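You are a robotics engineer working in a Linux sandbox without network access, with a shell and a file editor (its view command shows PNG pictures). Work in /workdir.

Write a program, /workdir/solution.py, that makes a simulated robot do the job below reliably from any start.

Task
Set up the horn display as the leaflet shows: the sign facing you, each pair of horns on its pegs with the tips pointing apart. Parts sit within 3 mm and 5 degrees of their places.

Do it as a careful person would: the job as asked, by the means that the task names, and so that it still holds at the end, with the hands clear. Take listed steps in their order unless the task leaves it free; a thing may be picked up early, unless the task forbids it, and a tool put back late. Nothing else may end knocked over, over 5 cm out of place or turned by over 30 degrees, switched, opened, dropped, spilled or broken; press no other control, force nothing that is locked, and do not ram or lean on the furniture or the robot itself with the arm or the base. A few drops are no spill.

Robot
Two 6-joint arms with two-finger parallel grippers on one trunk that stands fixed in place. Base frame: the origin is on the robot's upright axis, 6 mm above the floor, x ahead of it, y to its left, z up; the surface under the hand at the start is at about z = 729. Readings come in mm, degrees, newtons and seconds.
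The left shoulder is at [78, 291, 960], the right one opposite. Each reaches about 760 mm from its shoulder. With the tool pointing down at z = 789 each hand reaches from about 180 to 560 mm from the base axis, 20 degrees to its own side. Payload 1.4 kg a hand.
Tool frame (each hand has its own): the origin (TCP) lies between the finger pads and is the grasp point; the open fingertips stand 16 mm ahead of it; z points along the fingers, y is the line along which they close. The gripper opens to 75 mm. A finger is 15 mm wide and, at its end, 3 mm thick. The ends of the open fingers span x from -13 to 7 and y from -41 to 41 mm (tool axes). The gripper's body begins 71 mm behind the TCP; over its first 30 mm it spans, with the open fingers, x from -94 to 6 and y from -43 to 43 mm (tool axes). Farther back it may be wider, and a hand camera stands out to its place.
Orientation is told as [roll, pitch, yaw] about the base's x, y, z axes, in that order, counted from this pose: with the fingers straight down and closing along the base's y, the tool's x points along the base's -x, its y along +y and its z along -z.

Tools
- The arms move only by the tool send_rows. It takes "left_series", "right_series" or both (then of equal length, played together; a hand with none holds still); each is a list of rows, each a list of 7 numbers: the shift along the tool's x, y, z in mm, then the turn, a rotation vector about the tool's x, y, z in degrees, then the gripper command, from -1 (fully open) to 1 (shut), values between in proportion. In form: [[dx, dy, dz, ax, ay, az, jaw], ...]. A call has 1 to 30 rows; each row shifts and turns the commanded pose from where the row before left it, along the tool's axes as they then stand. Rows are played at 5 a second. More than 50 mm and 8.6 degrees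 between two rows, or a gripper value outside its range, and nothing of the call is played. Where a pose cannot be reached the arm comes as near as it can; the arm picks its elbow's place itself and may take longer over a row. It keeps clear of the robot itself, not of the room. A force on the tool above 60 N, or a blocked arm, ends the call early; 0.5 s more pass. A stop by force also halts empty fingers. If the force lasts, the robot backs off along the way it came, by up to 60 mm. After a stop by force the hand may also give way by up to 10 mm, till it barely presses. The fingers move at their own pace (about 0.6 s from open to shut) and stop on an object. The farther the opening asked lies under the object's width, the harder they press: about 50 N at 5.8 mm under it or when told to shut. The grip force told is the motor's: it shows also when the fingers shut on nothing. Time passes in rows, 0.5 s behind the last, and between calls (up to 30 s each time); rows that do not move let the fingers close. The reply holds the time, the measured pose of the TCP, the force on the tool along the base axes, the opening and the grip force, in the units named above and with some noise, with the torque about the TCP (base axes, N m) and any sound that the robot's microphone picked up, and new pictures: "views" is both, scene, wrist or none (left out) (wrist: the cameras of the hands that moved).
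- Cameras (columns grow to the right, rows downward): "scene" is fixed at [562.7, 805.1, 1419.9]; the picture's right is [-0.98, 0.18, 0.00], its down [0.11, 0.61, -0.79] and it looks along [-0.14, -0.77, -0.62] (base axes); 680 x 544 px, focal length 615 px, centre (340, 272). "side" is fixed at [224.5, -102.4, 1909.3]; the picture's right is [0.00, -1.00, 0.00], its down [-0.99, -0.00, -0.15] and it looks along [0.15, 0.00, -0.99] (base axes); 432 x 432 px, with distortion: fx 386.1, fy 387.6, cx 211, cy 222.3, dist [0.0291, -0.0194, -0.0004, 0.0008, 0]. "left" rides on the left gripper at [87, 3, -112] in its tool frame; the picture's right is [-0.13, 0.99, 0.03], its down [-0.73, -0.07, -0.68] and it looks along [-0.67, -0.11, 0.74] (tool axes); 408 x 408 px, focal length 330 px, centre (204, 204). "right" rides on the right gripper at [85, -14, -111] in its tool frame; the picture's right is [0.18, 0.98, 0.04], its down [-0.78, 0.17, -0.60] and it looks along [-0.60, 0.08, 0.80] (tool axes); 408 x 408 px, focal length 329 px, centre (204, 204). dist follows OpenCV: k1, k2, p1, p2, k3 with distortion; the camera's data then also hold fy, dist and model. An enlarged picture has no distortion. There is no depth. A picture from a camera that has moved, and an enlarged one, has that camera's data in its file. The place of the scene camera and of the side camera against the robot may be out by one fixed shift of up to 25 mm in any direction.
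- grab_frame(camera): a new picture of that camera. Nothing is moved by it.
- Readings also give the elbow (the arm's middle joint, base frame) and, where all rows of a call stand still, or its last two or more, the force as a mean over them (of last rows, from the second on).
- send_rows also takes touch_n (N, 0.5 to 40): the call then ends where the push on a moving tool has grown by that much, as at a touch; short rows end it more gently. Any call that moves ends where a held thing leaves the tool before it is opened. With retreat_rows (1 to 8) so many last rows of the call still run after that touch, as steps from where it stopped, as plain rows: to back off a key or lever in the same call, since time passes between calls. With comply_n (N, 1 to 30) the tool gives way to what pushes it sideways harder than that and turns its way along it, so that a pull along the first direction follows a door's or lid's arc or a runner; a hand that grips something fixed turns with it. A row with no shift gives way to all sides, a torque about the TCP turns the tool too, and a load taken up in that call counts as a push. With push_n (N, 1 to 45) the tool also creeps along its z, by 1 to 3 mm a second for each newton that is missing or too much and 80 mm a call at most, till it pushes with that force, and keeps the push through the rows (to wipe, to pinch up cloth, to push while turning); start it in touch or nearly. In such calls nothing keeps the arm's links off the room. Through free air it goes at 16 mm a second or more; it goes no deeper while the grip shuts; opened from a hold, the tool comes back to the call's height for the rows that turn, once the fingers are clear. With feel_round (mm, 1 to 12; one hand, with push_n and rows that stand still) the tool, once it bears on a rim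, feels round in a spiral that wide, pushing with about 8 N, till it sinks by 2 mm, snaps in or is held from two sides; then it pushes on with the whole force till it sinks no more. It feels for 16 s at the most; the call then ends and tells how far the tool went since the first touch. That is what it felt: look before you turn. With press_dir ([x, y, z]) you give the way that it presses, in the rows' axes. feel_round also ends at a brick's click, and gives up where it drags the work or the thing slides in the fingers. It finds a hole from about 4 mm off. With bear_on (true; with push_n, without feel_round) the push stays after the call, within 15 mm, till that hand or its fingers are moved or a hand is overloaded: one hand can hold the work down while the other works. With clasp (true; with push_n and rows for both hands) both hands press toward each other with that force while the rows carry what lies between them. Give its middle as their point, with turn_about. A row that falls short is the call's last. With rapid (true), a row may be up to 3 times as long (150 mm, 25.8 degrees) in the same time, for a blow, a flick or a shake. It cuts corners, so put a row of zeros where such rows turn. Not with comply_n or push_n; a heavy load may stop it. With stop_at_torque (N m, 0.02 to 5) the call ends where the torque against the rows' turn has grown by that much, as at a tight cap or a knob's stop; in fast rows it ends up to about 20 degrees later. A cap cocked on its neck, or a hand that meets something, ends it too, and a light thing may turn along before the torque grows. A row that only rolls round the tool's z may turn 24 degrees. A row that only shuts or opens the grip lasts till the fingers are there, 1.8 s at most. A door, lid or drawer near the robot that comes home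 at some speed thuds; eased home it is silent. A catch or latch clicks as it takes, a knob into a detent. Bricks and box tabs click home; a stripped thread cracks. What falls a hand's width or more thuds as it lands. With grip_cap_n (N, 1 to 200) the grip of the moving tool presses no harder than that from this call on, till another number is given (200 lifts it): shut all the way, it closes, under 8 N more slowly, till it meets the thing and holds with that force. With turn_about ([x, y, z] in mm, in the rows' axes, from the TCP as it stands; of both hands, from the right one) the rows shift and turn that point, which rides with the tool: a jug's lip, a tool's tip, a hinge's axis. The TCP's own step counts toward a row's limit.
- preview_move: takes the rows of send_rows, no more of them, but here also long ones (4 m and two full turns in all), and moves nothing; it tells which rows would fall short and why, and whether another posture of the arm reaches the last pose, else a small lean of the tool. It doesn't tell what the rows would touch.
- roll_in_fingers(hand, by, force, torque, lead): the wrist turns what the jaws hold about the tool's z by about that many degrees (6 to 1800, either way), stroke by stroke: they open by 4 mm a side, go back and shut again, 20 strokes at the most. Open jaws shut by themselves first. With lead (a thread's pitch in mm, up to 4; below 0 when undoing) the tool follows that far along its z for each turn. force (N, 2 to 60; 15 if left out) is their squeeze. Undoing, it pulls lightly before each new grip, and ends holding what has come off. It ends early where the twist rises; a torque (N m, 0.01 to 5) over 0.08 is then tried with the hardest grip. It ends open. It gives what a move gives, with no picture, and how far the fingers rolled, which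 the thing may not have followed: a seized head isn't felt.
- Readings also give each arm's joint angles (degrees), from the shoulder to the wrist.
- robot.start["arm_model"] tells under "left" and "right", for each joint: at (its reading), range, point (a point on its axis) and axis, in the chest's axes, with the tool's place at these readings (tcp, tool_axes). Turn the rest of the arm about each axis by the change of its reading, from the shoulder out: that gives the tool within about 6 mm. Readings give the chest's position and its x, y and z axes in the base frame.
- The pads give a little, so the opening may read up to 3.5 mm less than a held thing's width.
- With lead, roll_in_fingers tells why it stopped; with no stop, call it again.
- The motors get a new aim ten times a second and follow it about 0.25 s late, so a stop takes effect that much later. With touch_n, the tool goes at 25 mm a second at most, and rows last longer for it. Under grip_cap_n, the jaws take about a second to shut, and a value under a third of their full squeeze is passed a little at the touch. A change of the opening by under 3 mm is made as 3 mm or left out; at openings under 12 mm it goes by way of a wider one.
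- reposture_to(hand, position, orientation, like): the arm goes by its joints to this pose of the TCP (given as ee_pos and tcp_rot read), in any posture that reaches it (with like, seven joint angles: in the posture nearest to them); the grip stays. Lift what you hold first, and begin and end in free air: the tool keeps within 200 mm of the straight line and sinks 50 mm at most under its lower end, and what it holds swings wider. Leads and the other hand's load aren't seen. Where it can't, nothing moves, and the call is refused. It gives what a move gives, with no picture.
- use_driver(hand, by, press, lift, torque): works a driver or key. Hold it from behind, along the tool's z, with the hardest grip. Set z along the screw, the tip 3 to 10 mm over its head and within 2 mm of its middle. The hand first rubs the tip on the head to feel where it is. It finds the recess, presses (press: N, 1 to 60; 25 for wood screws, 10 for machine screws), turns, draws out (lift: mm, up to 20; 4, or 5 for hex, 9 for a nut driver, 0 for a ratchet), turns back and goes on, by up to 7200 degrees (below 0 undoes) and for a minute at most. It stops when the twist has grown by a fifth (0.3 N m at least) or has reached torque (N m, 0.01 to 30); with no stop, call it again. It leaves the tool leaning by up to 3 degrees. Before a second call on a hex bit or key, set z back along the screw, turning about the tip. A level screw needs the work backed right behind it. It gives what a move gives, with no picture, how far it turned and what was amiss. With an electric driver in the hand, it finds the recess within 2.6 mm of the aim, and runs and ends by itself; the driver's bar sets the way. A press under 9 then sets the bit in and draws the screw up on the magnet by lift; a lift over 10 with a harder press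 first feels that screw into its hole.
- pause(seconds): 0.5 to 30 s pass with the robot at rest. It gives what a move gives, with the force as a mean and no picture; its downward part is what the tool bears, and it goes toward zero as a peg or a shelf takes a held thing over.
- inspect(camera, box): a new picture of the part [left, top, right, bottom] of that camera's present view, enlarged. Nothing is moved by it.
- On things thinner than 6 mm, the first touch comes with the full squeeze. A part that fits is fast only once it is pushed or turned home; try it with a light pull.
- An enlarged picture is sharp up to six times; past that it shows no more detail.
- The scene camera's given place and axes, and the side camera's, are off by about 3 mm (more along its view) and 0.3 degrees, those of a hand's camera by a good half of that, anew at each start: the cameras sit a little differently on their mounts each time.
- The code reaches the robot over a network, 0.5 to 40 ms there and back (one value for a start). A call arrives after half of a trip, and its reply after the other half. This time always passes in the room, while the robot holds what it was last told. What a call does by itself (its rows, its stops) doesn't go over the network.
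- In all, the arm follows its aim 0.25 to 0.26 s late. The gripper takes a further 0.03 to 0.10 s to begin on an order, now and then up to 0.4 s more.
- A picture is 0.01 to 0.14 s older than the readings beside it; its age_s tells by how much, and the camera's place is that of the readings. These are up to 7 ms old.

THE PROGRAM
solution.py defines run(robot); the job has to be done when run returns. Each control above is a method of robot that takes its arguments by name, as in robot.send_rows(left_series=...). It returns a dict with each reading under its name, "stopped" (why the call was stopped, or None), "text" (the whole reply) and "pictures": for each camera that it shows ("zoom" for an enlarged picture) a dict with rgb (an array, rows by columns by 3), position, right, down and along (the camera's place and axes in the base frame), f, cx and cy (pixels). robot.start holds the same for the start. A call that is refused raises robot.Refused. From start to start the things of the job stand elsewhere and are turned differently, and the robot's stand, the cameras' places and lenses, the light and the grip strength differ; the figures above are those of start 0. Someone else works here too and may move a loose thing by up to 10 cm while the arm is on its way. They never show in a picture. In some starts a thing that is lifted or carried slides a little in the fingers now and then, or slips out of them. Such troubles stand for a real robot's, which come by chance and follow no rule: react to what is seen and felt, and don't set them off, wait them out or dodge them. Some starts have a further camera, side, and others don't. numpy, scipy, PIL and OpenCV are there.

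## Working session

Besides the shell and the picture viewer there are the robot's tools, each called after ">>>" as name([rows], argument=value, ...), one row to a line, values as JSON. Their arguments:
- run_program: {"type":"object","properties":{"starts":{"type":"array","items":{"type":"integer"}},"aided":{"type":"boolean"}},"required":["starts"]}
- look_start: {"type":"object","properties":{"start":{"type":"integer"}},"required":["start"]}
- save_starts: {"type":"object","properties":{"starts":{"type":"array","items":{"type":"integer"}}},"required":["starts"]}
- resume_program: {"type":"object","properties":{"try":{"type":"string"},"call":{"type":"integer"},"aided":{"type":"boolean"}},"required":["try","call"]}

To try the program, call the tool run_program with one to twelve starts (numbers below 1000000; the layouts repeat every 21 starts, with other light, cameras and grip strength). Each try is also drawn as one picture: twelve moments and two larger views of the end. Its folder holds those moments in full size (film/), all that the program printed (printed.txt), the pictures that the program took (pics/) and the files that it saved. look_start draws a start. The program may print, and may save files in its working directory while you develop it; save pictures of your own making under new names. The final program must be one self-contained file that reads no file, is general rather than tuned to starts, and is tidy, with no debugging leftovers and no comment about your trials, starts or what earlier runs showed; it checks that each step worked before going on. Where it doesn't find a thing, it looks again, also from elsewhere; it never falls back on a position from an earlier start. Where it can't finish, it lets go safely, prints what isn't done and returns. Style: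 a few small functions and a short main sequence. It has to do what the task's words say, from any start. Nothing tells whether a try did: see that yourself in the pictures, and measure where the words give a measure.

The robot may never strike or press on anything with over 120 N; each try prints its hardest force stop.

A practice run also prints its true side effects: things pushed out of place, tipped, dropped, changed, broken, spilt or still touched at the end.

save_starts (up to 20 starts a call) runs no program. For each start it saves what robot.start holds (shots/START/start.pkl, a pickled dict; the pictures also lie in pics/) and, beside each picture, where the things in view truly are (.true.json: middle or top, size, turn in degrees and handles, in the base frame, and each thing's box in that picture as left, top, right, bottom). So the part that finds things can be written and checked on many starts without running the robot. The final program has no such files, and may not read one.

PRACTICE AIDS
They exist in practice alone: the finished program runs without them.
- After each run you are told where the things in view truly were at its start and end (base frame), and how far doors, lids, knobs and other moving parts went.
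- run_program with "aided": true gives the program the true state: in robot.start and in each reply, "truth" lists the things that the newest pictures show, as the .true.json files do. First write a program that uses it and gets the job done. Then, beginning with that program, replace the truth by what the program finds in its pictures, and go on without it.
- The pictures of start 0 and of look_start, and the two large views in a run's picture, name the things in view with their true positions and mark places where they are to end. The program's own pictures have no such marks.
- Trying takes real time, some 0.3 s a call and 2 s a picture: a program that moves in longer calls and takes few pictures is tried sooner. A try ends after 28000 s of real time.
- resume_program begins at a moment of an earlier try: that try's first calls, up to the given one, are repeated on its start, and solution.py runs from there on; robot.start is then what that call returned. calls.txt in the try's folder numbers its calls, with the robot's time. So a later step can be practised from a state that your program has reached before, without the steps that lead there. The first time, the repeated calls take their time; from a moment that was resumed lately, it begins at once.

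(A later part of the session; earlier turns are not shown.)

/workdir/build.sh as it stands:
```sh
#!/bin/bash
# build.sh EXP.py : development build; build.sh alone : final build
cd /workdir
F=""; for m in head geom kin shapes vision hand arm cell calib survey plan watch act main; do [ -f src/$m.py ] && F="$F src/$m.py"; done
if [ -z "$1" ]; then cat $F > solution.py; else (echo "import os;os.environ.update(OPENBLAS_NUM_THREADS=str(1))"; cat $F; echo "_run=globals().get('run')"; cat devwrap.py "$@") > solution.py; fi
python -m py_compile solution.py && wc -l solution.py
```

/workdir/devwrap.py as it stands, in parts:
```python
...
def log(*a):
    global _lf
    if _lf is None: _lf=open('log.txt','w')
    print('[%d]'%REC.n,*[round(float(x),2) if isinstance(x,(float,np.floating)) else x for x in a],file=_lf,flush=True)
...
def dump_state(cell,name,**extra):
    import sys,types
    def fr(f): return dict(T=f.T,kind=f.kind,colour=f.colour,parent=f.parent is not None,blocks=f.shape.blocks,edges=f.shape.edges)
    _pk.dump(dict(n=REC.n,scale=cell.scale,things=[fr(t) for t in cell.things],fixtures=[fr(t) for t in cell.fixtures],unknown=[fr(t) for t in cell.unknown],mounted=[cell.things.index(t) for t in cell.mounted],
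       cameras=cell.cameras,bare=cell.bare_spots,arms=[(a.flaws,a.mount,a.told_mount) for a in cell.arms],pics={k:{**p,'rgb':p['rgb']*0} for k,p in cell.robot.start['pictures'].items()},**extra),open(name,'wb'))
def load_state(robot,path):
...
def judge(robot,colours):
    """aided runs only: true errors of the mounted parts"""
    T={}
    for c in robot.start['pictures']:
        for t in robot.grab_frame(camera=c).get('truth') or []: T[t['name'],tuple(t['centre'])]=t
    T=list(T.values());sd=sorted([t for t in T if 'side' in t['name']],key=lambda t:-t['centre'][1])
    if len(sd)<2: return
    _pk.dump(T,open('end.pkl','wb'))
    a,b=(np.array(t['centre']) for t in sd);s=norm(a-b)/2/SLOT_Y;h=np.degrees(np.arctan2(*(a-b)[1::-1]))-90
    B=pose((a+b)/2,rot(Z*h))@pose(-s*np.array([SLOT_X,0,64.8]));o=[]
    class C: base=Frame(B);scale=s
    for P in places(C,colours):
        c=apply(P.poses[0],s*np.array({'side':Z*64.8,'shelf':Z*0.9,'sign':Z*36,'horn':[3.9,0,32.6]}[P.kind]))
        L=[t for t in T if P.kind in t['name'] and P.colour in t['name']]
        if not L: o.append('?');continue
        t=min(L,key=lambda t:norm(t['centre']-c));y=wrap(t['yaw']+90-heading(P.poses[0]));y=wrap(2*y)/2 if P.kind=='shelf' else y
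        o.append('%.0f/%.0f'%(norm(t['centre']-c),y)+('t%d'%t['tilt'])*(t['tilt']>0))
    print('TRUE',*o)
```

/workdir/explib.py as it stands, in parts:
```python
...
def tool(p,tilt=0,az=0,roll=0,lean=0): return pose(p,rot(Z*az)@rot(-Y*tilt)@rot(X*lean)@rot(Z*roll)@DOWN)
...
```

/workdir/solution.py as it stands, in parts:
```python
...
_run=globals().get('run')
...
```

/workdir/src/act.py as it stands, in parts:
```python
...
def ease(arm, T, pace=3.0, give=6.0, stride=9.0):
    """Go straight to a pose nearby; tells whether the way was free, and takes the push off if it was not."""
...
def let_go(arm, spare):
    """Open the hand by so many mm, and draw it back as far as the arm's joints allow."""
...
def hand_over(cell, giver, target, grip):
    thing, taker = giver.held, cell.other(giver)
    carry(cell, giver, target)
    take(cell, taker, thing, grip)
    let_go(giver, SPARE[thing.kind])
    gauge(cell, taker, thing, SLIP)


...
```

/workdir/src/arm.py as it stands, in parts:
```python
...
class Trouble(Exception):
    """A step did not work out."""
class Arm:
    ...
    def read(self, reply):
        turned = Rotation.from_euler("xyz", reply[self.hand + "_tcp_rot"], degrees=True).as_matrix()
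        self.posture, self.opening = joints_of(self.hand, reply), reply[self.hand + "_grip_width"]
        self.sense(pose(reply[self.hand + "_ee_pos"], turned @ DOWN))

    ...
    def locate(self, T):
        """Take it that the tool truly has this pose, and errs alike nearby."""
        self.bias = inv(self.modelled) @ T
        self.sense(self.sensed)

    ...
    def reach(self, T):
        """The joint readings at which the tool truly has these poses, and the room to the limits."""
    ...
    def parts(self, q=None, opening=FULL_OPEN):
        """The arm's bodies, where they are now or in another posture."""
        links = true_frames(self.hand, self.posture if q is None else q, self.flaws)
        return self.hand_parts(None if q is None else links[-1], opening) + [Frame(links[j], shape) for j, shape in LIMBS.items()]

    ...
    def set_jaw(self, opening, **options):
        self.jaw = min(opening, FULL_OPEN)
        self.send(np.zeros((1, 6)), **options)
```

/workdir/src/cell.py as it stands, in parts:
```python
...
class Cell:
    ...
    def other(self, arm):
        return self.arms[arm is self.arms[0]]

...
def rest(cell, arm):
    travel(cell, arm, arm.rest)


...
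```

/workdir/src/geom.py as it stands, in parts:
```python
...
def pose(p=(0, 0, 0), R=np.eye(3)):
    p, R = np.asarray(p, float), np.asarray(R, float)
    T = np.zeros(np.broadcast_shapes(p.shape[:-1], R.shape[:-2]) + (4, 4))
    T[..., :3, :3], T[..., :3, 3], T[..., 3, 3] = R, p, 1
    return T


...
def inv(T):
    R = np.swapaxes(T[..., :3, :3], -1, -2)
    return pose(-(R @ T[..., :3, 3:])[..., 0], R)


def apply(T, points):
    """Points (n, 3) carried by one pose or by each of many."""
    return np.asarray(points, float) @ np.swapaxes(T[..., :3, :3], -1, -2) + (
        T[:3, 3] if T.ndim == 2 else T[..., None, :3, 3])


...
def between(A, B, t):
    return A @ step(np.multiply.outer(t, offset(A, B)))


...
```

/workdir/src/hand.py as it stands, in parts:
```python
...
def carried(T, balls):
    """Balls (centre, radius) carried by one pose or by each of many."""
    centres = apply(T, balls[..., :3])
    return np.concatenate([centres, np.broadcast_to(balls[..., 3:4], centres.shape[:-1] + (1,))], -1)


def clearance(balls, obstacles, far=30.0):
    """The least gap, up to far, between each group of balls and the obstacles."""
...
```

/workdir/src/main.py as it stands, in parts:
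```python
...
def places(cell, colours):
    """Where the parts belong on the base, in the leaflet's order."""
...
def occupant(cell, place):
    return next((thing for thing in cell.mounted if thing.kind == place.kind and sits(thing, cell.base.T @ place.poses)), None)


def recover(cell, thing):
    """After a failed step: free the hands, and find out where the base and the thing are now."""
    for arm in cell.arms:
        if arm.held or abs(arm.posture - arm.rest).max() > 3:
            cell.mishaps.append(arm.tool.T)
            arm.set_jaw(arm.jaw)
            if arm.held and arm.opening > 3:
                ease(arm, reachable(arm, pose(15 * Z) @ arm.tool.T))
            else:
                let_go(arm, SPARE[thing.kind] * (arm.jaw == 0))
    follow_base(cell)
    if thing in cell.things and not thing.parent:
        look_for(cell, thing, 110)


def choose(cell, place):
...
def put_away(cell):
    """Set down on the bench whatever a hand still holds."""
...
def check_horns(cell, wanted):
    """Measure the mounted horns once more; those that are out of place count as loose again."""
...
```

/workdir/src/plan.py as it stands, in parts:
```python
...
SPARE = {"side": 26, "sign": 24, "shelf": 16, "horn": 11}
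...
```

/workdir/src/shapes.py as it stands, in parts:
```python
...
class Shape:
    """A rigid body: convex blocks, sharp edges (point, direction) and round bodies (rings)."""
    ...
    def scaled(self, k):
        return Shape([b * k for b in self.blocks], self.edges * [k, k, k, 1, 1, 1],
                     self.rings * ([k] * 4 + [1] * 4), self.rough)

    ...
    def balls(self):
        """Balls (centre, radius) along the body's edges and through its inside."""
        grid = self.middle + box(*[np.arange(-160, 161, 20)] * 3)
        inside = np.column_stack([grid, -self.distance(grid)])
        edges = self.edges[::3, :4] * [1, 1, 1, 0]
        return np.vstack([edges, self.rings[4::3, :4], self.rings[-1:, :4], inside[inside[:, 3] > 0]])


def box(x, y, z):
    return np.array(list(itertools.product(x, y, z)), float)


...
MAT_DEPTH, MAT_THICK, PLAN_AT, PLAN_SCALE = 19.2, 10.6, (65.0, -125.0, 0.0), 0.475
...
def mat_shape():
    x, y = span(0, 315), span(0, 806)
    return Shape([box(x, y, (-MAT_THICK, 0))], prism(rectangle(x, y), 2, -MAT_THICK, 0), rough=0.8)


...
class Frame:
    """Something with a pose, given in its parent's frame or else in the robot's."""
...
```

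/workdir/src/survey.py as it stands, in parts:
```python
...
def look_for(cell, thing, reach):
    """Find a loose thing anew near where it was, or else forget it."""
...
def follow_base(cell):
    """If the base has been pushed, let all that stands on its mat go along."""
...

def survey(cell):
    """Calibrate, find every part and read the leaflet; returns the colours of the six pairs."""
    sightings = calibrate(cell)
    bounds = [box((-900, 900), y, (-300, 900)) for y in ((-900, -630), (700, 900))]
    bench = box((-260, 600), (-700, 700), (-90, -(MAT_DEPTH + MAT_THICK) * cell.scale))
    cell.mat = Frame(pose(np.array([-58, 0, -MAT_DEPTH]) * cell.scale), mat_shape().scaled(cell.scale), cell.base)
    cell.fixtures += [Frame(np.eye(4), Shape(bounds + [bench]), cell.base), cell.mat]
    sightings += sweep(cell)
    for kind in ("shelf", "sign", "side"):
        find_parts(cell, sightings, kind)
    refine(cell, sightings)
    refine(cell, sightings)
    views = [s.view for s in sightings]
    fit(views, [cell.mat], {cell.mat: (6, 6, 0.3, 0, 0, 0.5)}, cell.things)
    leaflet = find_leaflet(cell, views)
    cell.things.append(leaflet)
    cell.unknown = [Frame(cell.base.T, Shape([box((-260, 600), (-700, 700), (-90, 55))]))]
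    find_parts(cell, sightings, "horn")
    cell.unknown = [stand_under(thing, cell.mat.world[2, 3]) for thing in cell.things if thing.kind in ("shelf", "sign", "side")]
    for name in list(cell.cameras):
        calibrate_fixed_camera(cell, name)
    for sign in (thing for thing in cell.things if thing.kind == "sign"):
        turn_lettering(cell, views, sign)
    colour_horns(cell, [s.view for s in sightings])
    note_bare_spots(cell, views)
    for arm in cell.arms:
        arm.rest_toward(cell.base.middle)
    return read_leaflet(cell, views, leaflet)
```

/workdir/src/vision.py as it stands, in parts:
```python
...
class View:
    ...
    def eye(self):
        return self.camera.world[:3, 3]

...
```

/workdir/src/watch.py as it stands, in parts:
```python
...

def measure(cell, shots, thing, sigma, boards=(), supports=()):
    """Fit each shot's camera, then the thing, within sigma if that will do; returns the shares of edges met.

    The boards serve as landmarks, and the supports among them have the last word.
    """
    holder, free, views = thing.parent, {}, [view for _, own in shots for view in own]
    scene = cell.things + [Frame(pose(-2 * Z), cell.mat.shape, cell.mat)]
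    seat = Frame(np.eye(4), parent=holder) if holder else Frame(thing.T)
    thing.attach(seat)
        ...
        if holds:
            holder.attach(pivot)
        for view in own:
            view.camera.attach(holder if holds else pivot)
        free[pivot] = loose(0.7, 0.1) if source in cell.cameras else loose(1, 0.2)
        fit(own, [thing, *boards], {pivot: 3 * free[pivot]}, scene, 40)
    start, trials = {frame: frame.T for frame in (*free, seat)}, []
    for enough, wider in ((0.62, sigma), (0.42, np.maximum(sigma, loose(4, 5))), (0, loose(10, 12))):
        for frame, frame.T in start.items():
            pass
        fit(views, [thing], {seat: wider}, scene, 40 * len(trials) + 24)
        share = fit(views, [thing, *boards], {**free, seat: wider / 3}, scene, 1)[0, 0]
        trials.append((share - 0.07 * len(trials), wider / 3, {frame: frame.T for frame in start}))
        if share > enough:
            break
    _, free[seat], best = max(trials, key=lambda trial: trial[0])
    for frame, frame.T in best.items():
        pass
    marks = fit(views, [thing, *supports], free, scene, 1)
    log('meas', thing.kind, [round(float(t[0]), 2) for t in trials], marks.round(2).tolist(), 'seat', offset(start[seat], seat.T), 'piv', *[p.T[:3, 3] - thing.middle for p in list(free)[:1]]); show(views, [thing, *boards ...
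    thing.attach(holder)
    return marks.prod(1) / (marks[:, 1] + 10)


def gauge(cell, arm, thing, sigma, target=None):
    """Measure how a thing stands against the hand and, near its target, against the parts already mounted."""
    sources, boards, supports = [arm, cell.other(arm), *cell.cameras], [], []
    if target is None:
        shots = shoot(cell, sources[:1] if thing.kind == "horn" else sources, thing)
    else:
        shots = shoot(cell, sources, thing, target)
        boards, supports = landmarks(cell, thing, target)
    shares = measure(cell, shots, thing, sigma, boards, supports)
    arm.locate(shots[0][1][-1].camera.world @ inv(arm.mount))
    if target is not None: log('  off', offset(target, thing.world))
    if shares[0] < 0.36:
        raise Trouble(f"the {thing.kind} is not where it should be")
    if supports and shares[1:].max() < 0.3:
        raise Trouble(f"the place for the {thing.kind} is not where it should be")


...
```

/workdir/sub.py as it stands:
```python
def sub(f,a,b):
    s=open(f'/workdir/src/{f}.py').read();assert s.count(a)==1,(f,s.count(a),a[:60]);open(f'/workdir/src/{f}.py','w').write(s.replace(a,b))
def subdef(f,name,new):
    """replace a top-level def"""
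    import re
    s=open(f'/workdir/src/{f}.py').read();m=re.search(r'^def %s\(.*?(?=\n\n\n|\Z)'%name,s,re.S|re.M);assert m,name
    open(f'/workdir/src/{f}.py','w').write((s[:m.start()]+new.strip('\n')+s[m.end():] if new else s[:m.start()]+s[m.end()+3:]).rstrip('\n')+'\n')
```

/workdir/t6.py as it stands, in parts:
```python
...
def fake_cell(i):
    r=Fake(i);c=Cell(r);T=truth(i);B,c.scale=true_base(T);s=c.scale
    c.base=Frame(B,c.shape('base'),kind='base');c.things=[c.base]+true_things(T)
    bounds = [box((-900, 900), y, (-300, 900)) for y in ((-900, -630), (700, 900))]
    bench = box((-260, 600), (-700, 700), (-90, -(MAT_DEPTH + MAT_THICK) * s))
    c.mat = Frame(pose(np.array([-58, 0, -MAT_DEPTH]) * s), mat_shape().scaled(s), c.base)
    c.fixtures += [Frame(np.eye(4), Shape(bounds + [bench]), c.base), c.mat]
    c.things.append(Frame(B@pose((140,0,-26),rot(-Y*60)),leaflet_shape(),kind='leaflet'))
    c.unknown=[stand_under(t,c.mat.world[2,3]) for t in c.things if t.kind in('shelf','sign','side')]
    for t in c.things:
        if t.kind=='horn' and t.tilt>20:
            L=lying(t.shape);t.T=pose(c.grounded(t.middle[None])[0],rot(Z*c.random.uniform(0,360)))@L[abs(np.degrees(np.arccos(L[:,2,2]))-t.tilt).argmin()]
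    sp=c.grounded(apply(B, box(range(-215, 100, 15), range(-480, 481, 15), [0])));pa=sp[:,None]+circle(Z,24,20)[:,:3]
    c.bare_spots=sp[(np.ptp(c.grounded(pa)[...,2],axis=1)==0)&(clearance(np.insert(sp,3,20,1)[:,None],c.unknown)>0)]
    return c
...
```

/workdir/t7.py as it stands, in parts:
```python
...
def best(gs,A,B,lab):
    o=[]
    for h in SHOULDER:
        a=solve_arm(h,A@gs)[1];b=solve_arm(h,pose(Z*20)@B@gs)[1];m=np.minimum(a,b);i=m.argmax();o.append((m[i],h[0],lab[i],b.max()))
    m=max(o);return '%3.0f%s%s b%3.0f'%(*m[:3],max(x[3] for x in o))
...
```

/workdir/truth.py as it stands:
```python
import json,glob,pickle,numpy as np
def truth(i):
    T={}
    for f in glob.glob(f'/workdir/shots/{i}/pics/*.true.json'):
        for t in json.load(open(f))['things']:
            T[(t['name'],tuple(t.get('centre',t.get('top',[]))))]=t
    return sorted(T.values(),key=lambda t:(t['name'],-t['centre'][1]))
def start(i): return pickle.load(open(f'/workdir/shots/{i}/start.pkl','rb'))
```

```bash
cd /workdir; python - <<'E'
from sub import *
sub('watch','''        for frame, frame.T in start.items():
            pass
''','''        restore(start)
''')
sub('watch','''    for frame, frame.T in best.items():
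        pass
''','''    restore(best)
''')
sub('watch','def measure(','''def restore(poses):
    for frame, T in poses.items():
        frame.T = T


def measure(''')
sub('watch','''    arm.locate(shots[0][1][-1].camera.world @ inv(arm.mount))
''','''    for source, views in shots:
        if source is arm or source is cell.other(arm) and source.held:
            source.locate(views[-1].camera.world @ inv(source.mount))
''')
subdef('act','reachable','''
def reachable(cell, arm, T):
    """The last pose on the straight way to T for which the arm has reach and room."""
    poses = between(arm.tool.T, T, np.linspace(0, 1, 11))
    postures, room = arm.reach(poses)
    gaps = arm.gaps(postures, arm.balls(postures, arm.opening), cell.fixtures + cell.other(arm).parts()).min(1)
    return poses[np.append(((room > 1) & (gaps > min(gaps[0], 0) - 4))[1:], False).argmin()]
''')
s=open('src/act.py').read().replace('reachable(arm,','reachable(cell, arm,').replace('let_go(arm,','let_go(cell, arm,').replace('let_go(giver,','let_go(cell, giver,');open('src/act.py','w').write(s)
subdef('main','recover','''
def recover(cell, thing):
    """After a failed step: free the hands, and find out where the base and the thing are now."""
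    for arm in cell.arms:
        cell.mishaps.append(arm.tool.T)
        with contextlib.suppress(Trouble):
            arm.set_jaw(arm.jaw)
            if arm.held and arm.opening > 3:
                ease(arm, reachable(cell, arm, pose(15 * Z) @ arm.tool.T))
            elif arm.jaw == 0 or clearance(carried(arm.tool.T, np.zeros((1, 4))), [thing]) < 20:
                let_go(cell, arm, SPARE[thing.kind] * (arm.jaw == 0))
    follow_base(cell)
    if thing in cell.things and not thing.parent:
        look_for(cell, thing, 110)
''')
open('src/main.py','a').write('''

def assemble(cell, wanted):
    """Fill the places in their order, then check the horns and mend what is amiss."""
    for _ in range(3):
        for place in wanted:
            fill(cell, place)
            if place.kind != "horn" and not occupant(cell, place):
                break
        check_horns(cell, wanted)
        if all(occupant(cell, place) for place in wanted):
            return


def run(robot):
    cell, wanted = Cell(robot), []
    try:
        wanted = places(cell, survey(cell))
        assemble(cell, wanted)
    except (Trouble, robot.Refused) as trouble:
        print(f"Giving up: {trouble}.")
    put_away(cell)
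    for arm in cell.arms * 2:
        with contextlib.suppress(Trouble):
            rest(cell, arm)
    missing = [place.name for place in wanted if not occupant(cell, place)] if wanted else ["the whole display"]
    print(f"Not done: {', '.join(missing)}." if missing else "The display is set up.")
''')
sub('survey','''    bounds = [box((-900, 900), y, (-300, 900)) for y in ((-900, -630), (700, 900))]
    bench = box((-260, 600), (-700, 700), (-90, -(MAT_DEPTH + MAT_THICK) * cell.scale))
    cell.mat = Frame(pose(np.array([-58, 0, -MAT_DEPTH]) * cell.scale), mat_shape().scaled(cell.scale), cell.base)
    cell.fixtures += [Frame(np.eye(4), Shape(bounds + [bench]), cell.base), cell.mat]
''','''    furnish(cell)
''')
sub('survey','def survey(','''def furnish(cell):
    """Add the mat, the bench and the bounds of the work round the base."""
    bounds = [box((-900, 900), y, (-300, 900)) for y in ((-900, -630), (700, 900))]
    bench = box((-900, 600), (-700, 700), (-300, -(MAT_DEPTH + MAT_THICK) * cell.scale))
    cell.mat = Frame(pose(np.array([-58, 0, -MAT_DEPTH]) * cell.scale), mat_shape().scaled(cell.scale), cell.base)
    cell.fixtures += [Frame(np.eye(4), Shape(bounds + [bench]), cell.base), cell.mat]


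def survey(''')
s=open('t6.py').read()
a=s.index("    bounds =");b=s.index("    c.things.append(Frame(B@")
s=s[:a]+"    furnish(c);c.mounted=[c.base]\n"+s[b:]
s=s.replace("        opts=[","        P=P._replace(poses=c.base.T@P.poses);opts=[")
open('t6.py','w').write(s)
s=open('devwrap.py').read().replace("c=apply(P.poses[0],","P=P._replace(poses=B@P.poses);c=apply(P.poses[0],")
open('devwrap.py','w').write(s)
E
cat > exp11.py <<'E'
_survey,_fill,_Cell=survey,fill,Cell
DEV={}
def Cell(robot):
    global cell
    if robot.start.get('time_s',1)>0.5:
        globals()['Cell']=_Cell;cell,d=load_state(robot,open('/workdir/resume.txt').read().split()[0]);DEV['colours']=d['colours'];REC.n=d['n'] if type(REC).__name__!='Replay' else 0
    else: cell=_Cell(robot)
    return cell
def survey(cell):
    if 'colours' not in DEV: DEV['colours']=_survey(cell)
    return DEV['colours']
def fill(cell,P):
    if occupant(cell,P): return
    cell.robot.pause(seconds=0.5);dump_state(cell,'state%d.pkl'%REC.n,colours=DEV['colours']);log('#####',P.name,REC.last['time_s'])
    DEV['k']=DEV.get('k',0)+1
    if DEV['k']>COUNT or _os.path.exists('/workdir/STOP') and type(REC).__name__!='Replay': raise Trouble('dev stop')
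    _fill(cell,P)
def main(robot):
    _run(robot)
    if 'colours' in DEV and robot.truth: judge(robot,DEV['colours'])
COUNT=19
E
bash build.sh exp11.py; bash p6.sh
```

```text
2185 solution.py
0 sidLh4R0 sidRh6Lh2R0 sheR2 sheR3(y-13 p25 t-0 st11 q5 24) sigRh13L7(y125 p90 t10 st4 q5 -82) Ls5L2 Ls5R2 Ls5R2 R3 Ls5L2 R3 _Ls12L3 Rs5R3 R3 Ls5L2 _FAIL[ 663. -549.] t12
1 sidRh5L0 sidLh7R0 sheR2 sheR5(y-18 p40 t6 st5 q5 35) sigRh8L4(y81 p90 t6 st15 q5 -84) Ls5R2 Ls6L3 L4 R6 R2 R4 Ls5L2 Ls6R3 R2 R3 R3 t12
2 sidR4 sidLh5R0 sheR2 sheR2(y-13 p15 t-0 st38 q5 14) sigR1(y12 p18 t6 st31 q5 17) R4 R4 R3 Ls8R5 Ls6L3 R2 L3 R3 R2 L3 Ls6R4 t10
3 sidLh4R0 sidR4 sheR2 sheR3(y1 p15 t-0 st26 q5 13) sigR2(y-24 p12 t6 st27 q5 9) L3 R2 Ls6L3 Ls7R3 R2 R2 R3 R3 L3 _Rs10R2 R3 t9
4 sidLh5R0 sidR4 sheL2 sheR2(y18 p40 t-0 st77 q5 35) sigR5(y-58 p6 t6 st25 q5 3) L5 R3 Ls6L3 R5 R4 L3 R3 L3 R3 L3 L4 t8
5 sidR3 sidLh4R0 sheR1 sheR2(y14 p15 t-0 st52 q5 14) sigR1(y0 p18 t6 st49 q5 17) R4 R3 Rs6R3 Rs6R3 R4 R4 _Ls12L3 L3 R4 L2 R4 t10
6 sidRh5L0 sidLh4R0 sheR2 sheR7(y32 p20 t-8 st5 q5 15) sigFAIL[ 434. -101.] Rs4R2 Ls6R3 Ls5L3 Ls8R3 L2 R2 _Ls12L2 R3 L2 R3 R5 t14
7 sidL2 sidLh5R1 sheL2 sheL3(y-33 p35 t-0 st49 q5 -33) sigL3(y0 p18 t6 st7 q5 -15) L3 L2 Rs7R3 Ls6L3 Ls5L2 L2 L4 L4 Rs6R2 R3 R3 t11
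8 sidR4 sidR4 sheR1 sheFAIL[ 216. -345.] sigR1(y-12 p18 t6 st80 q5 17) Ls5L2 R3 R3 Ls7R3 R3 R3 _FAIL[346. 282.] _FAIL[440. 280.] R4 R3 R3 t13
9 sidRh5L0 sidLh5R0 sheR2 sheL3(y-19 p40 t-0 st11 q5 -38) sigLh5R1(y-100 p72 t6 st59 q5 68) R3 Ls5L2 L5 Rs5R3 L2 L2 Rs5R2 R3 L3 _Rs9R2 L3 t13
10 sidRh4L0 sidLh5R0 sheL2 sheRh8L4(y-35 p45 t-6 st6 q5 -38) sigRh8L1(y99 p78 t6 st13 q5 -75) Ls6L3 Ls6L2 Rs7L3 R4 Ls4L2 R4 Ls6R3 L3 Ls4L2 R2 L3 t14
11 sidLh4R1 sidRh6Lh3R0 sheR1 sheR2(y2 p20 t-0 st11 q5 18) sigR4(y0 p18 t8 st11 q5 15) L4 R2 R3 Rs5R2 L3 Ls7R2 _FAIL[759. 177.] R2 L4 R4 Ls6R3 t10
12 sidLh5R1 sidR4 sheR2 sheR3(y-57 p35 t-0 st24 q5 27) sigR6(y-84 p0 t6 st20 q5 -2) L3 L4 _Rs11R3 L3 L3 _Rs13R3 Rs5R3 R4 R2 R4 L4 t11
13 sidLh5R0 sidR4 sheL2 sheR2(y31 p20 t-0 st48 q5 18) sigR2(y-12 p12 t6 st25 q5 10) L6 R3 L3 Rs6R3 _Ls18L3 Ls5L2 _FAIL[291. 375.] R4 R3 _Rs31Rs10R3 Ls6R3 t13
14 sidRh5L0 sidLh5R0 sheR2 sheL5(y-35 p45 t-6 st10 q5 -39) sigRh8L3(y99 p84 t6 st25 q5 -81) Ls4R2 L4 _Ls16L3 Ls6R3 R2 R3 R4 R4 L2 _FAIL[ 747. -391.] R3 t11
15 sidRh5L0 sidLh5R0 sheR2 sheL2(y-18 p40 t-0 st43 q5 -37) sigLh6R1(y-95 p72 t6 st21 q5 69) Rs5R2 L4 R4 L3 L3 Ls5L2 L3 R3 R3 R4 _FAIL[ 302. -428.] t13
16 sidL5 sidR6 sheR2 sheL3(y-18 p40 t-0 st63 q5 -33) sigRh7L0(y110 p60 t6 st82 q5 -56) L4 R3 Rs6L3 Rs5R2 _Ls15L2 R3 Rs5R2 R2 L3 L2 L3 t11
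17 sidLh4R0 sidR4 sheR2 sheR3(y32 p30 t-0 st76 q5 27) sigR2(y-36 p12 t6 st42 q5 9) Rs6R3 R4 R5 Ls6R3 Rs5R2 R3 Rs5R2 L4 L2 Ls5L2 L3 t11
18 sidLh7R2 sidRh5L1 sheL2 sheL2(y-18 p45 t-0 st24 q5 -42) sigLh6R1(y-96 p78 t6 st23 q5 76) L3 Rs6R3 Rs7L4 Rs5R2 Ls5L2 L3 L3 R2 R2 L3 L3 t11
19 sidRh5L0 sidLh4R0 sheL1 sheL4(y-19 p50 t-4 st5 q5 -44) sigRh6L1(y96 p78 t6 st13 q5 -75) R2 Rs5R2 L3 Ls7R4 L4 R4 Ls5L2 R3 L4 R2 R4 t11
20 sidRh6L0 sidR0 sheR2 sheL4(y-18 p45 t-2 st9 q5 -41) sigLh7R2(y-93 p78 t6 st11 q5 76) Rs6R3 R4 Rs6L2 Ls7R3 L4 L3 R3 L5 R4 L3 R3 t11
```

```bash
cd /workdir; python - <<'E'
from truth import truth
import numpy as np
for i in (0,21,1,22,2,23,8):
    T=truth(i);print(i,*['%s%d,%d/%d'%(t['name'].split()[-1][:2],*t['centre'][:2],t['yaw'])+('t%d'%t['tilt'])*(t['tilt']>0) for t in sorted(T,key=lambda t:('horn' in t['name'],t['centre'][1]))])
E
ls shots | wc -l; ls shots/8/pics
```

```text
0 si529,-338/83 sh338,-283/83 si418,-123/83 sh382,53/-97 si581,58/83 ho663,-549/-96t83 ho467,-536/-13 ho358,-515/61 ho532,-513/92 ho415,-316/-17 ho571,123/-146 ho625,124/-162 ho479,203/-156 ho678,232/124 ho613,270/154 ho508,369/-162t111
21 si529,-338/83 sh338,-283/83 si418,-123/83 sh382,53/-97 si581,58/83 ho669,-595/84t103 ho467,-536/-13 ho358,-515/61 ho532,-513/92 ho415,-316/-17 ho571,123/-146 ho625,124/-162 ho479,203/-156 ho678,232/124 ho613,270/154 ho530,370/78t99
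1 si560,-238/86 sh380,-199/-94 si444,-45/86 si600,113/88 sh378,122/99 ho448,-476/-5 ho504,-453/-53 ho583,-442/-134 ho349,-403/-119 ho556,-382/-72 ho471,-327/74 ho472,253/83 ho639,270/68 ho580,283/-138 ho674,352/-151 ho610,366/-103
22 si560,-238/86 sh380,-199/-94 si444,-45/86 si600,113/88 sh378,122/99 ho448,-476/-5 ho504,-453/-53 ho583,-442/-134 ho349,-403/-119 ho556,-382/-72 ho471,-327/74 ho472,253/83 ho639,270/68 ho580,283/-138 ho674,352/-151 ho610,366/-103
2 si457,-386/87 sh288,-323/-96 si358,-170/84 sh320,-6/84 si506,3/84 ho377,-602/113 ho528,-519/-106 ho363,-511/-140 ho339,-444/-34 ho399,-434/-108 ho391,6/-117 ho456,116/-164 ho557,127/3 ho329,185/-119 ho549,188/-160 ho412,249/-92
23 si457,-386/87 sh288,-323/-96 si358,-170/84 sh320,-6/84 si506,3/84 ho377,-602/113 ho528,-519/-106 ho363,-511/-140 ho339,-444/-34 ho399,-434/-108 ho391,6/-117 ho456,116/-164 ho557,127/3 ho329,185/-119 ho549,188/-160 ho412,249/-92
8 si395,-414/78 sh216,-345/78 si306,-197/78 si478,-38/78 sh287,-26/78 ho401,-657/103 ho341,-646/156 ho395,-574/26 ho228,-568/-57 ho167,-520/-137 ho396,-451/-140 ho546,57/-157 ho443,98/-88 ho584,134/-173 ho440,280/-124t99 ho346,282/134t110
24
000_left.json
000_left.png
000_left.true.json
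000_right.json
000_right.png
000_right.true.json
000_scene.json
000_scene.png
000_scene.true.json
000_side.json
000_side.png
000_side.true.json
```

```bash
cd /workdir && wc -l src/*.py && cat build.sh && ls
```

```text
   206 src/act.py
   163 src/arm.py
   144 src/calib.py
   155 src/cell.py
    67 src/geom.py
    56 src/hand.py
    12 src/head.py
    50 src/kin.py
   127 src/main.py
   230 src/plan.py
   246 src/shapes.py
   282 src/survey.py
   238 src/vision.py
   106 src/watch.py
  2082 total
#!/bin/bash
# build.sh EXP.py : development build; build.sh alone : final build
cd /workdir
F=""; for m in head geom kin shapes vision hand arm cell calib survey plan watch act main; do [ -f src/$m.py ] && F="$F src/$m.py"; done
if [ -z "$1" ]; then cat $F > solution.py; else (echo "import os;os.environ.update(OPENBLAS_NUM_THREADS=str(1))"; cat $F; echo "_run=globals().get('run')"; cat devwrap.py "$@") > solution.py; fi
python -m py_compile solution.py && wc -l solution.py
__pycache__
build.sh
dev.py
devwrap.py
dm.py
exp1.py
exp10.py
exp11.py
exp2.py
exp3.py
exp4.py
exp5.py
exp6.py
exp7.py
exp8.py
exp9.py
explib.py
lag.py
lg.sh
mont.py
old
p6.sh
pics
recs.py
runs
selfdata.py
shots
solution.py
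src
start0
state44.pkl
sub.py
t1.py
t2.py
t3.py
t4.py
t5.py
t6.py
t7.py
t8.py
t9.py
tmp
truth.py
```

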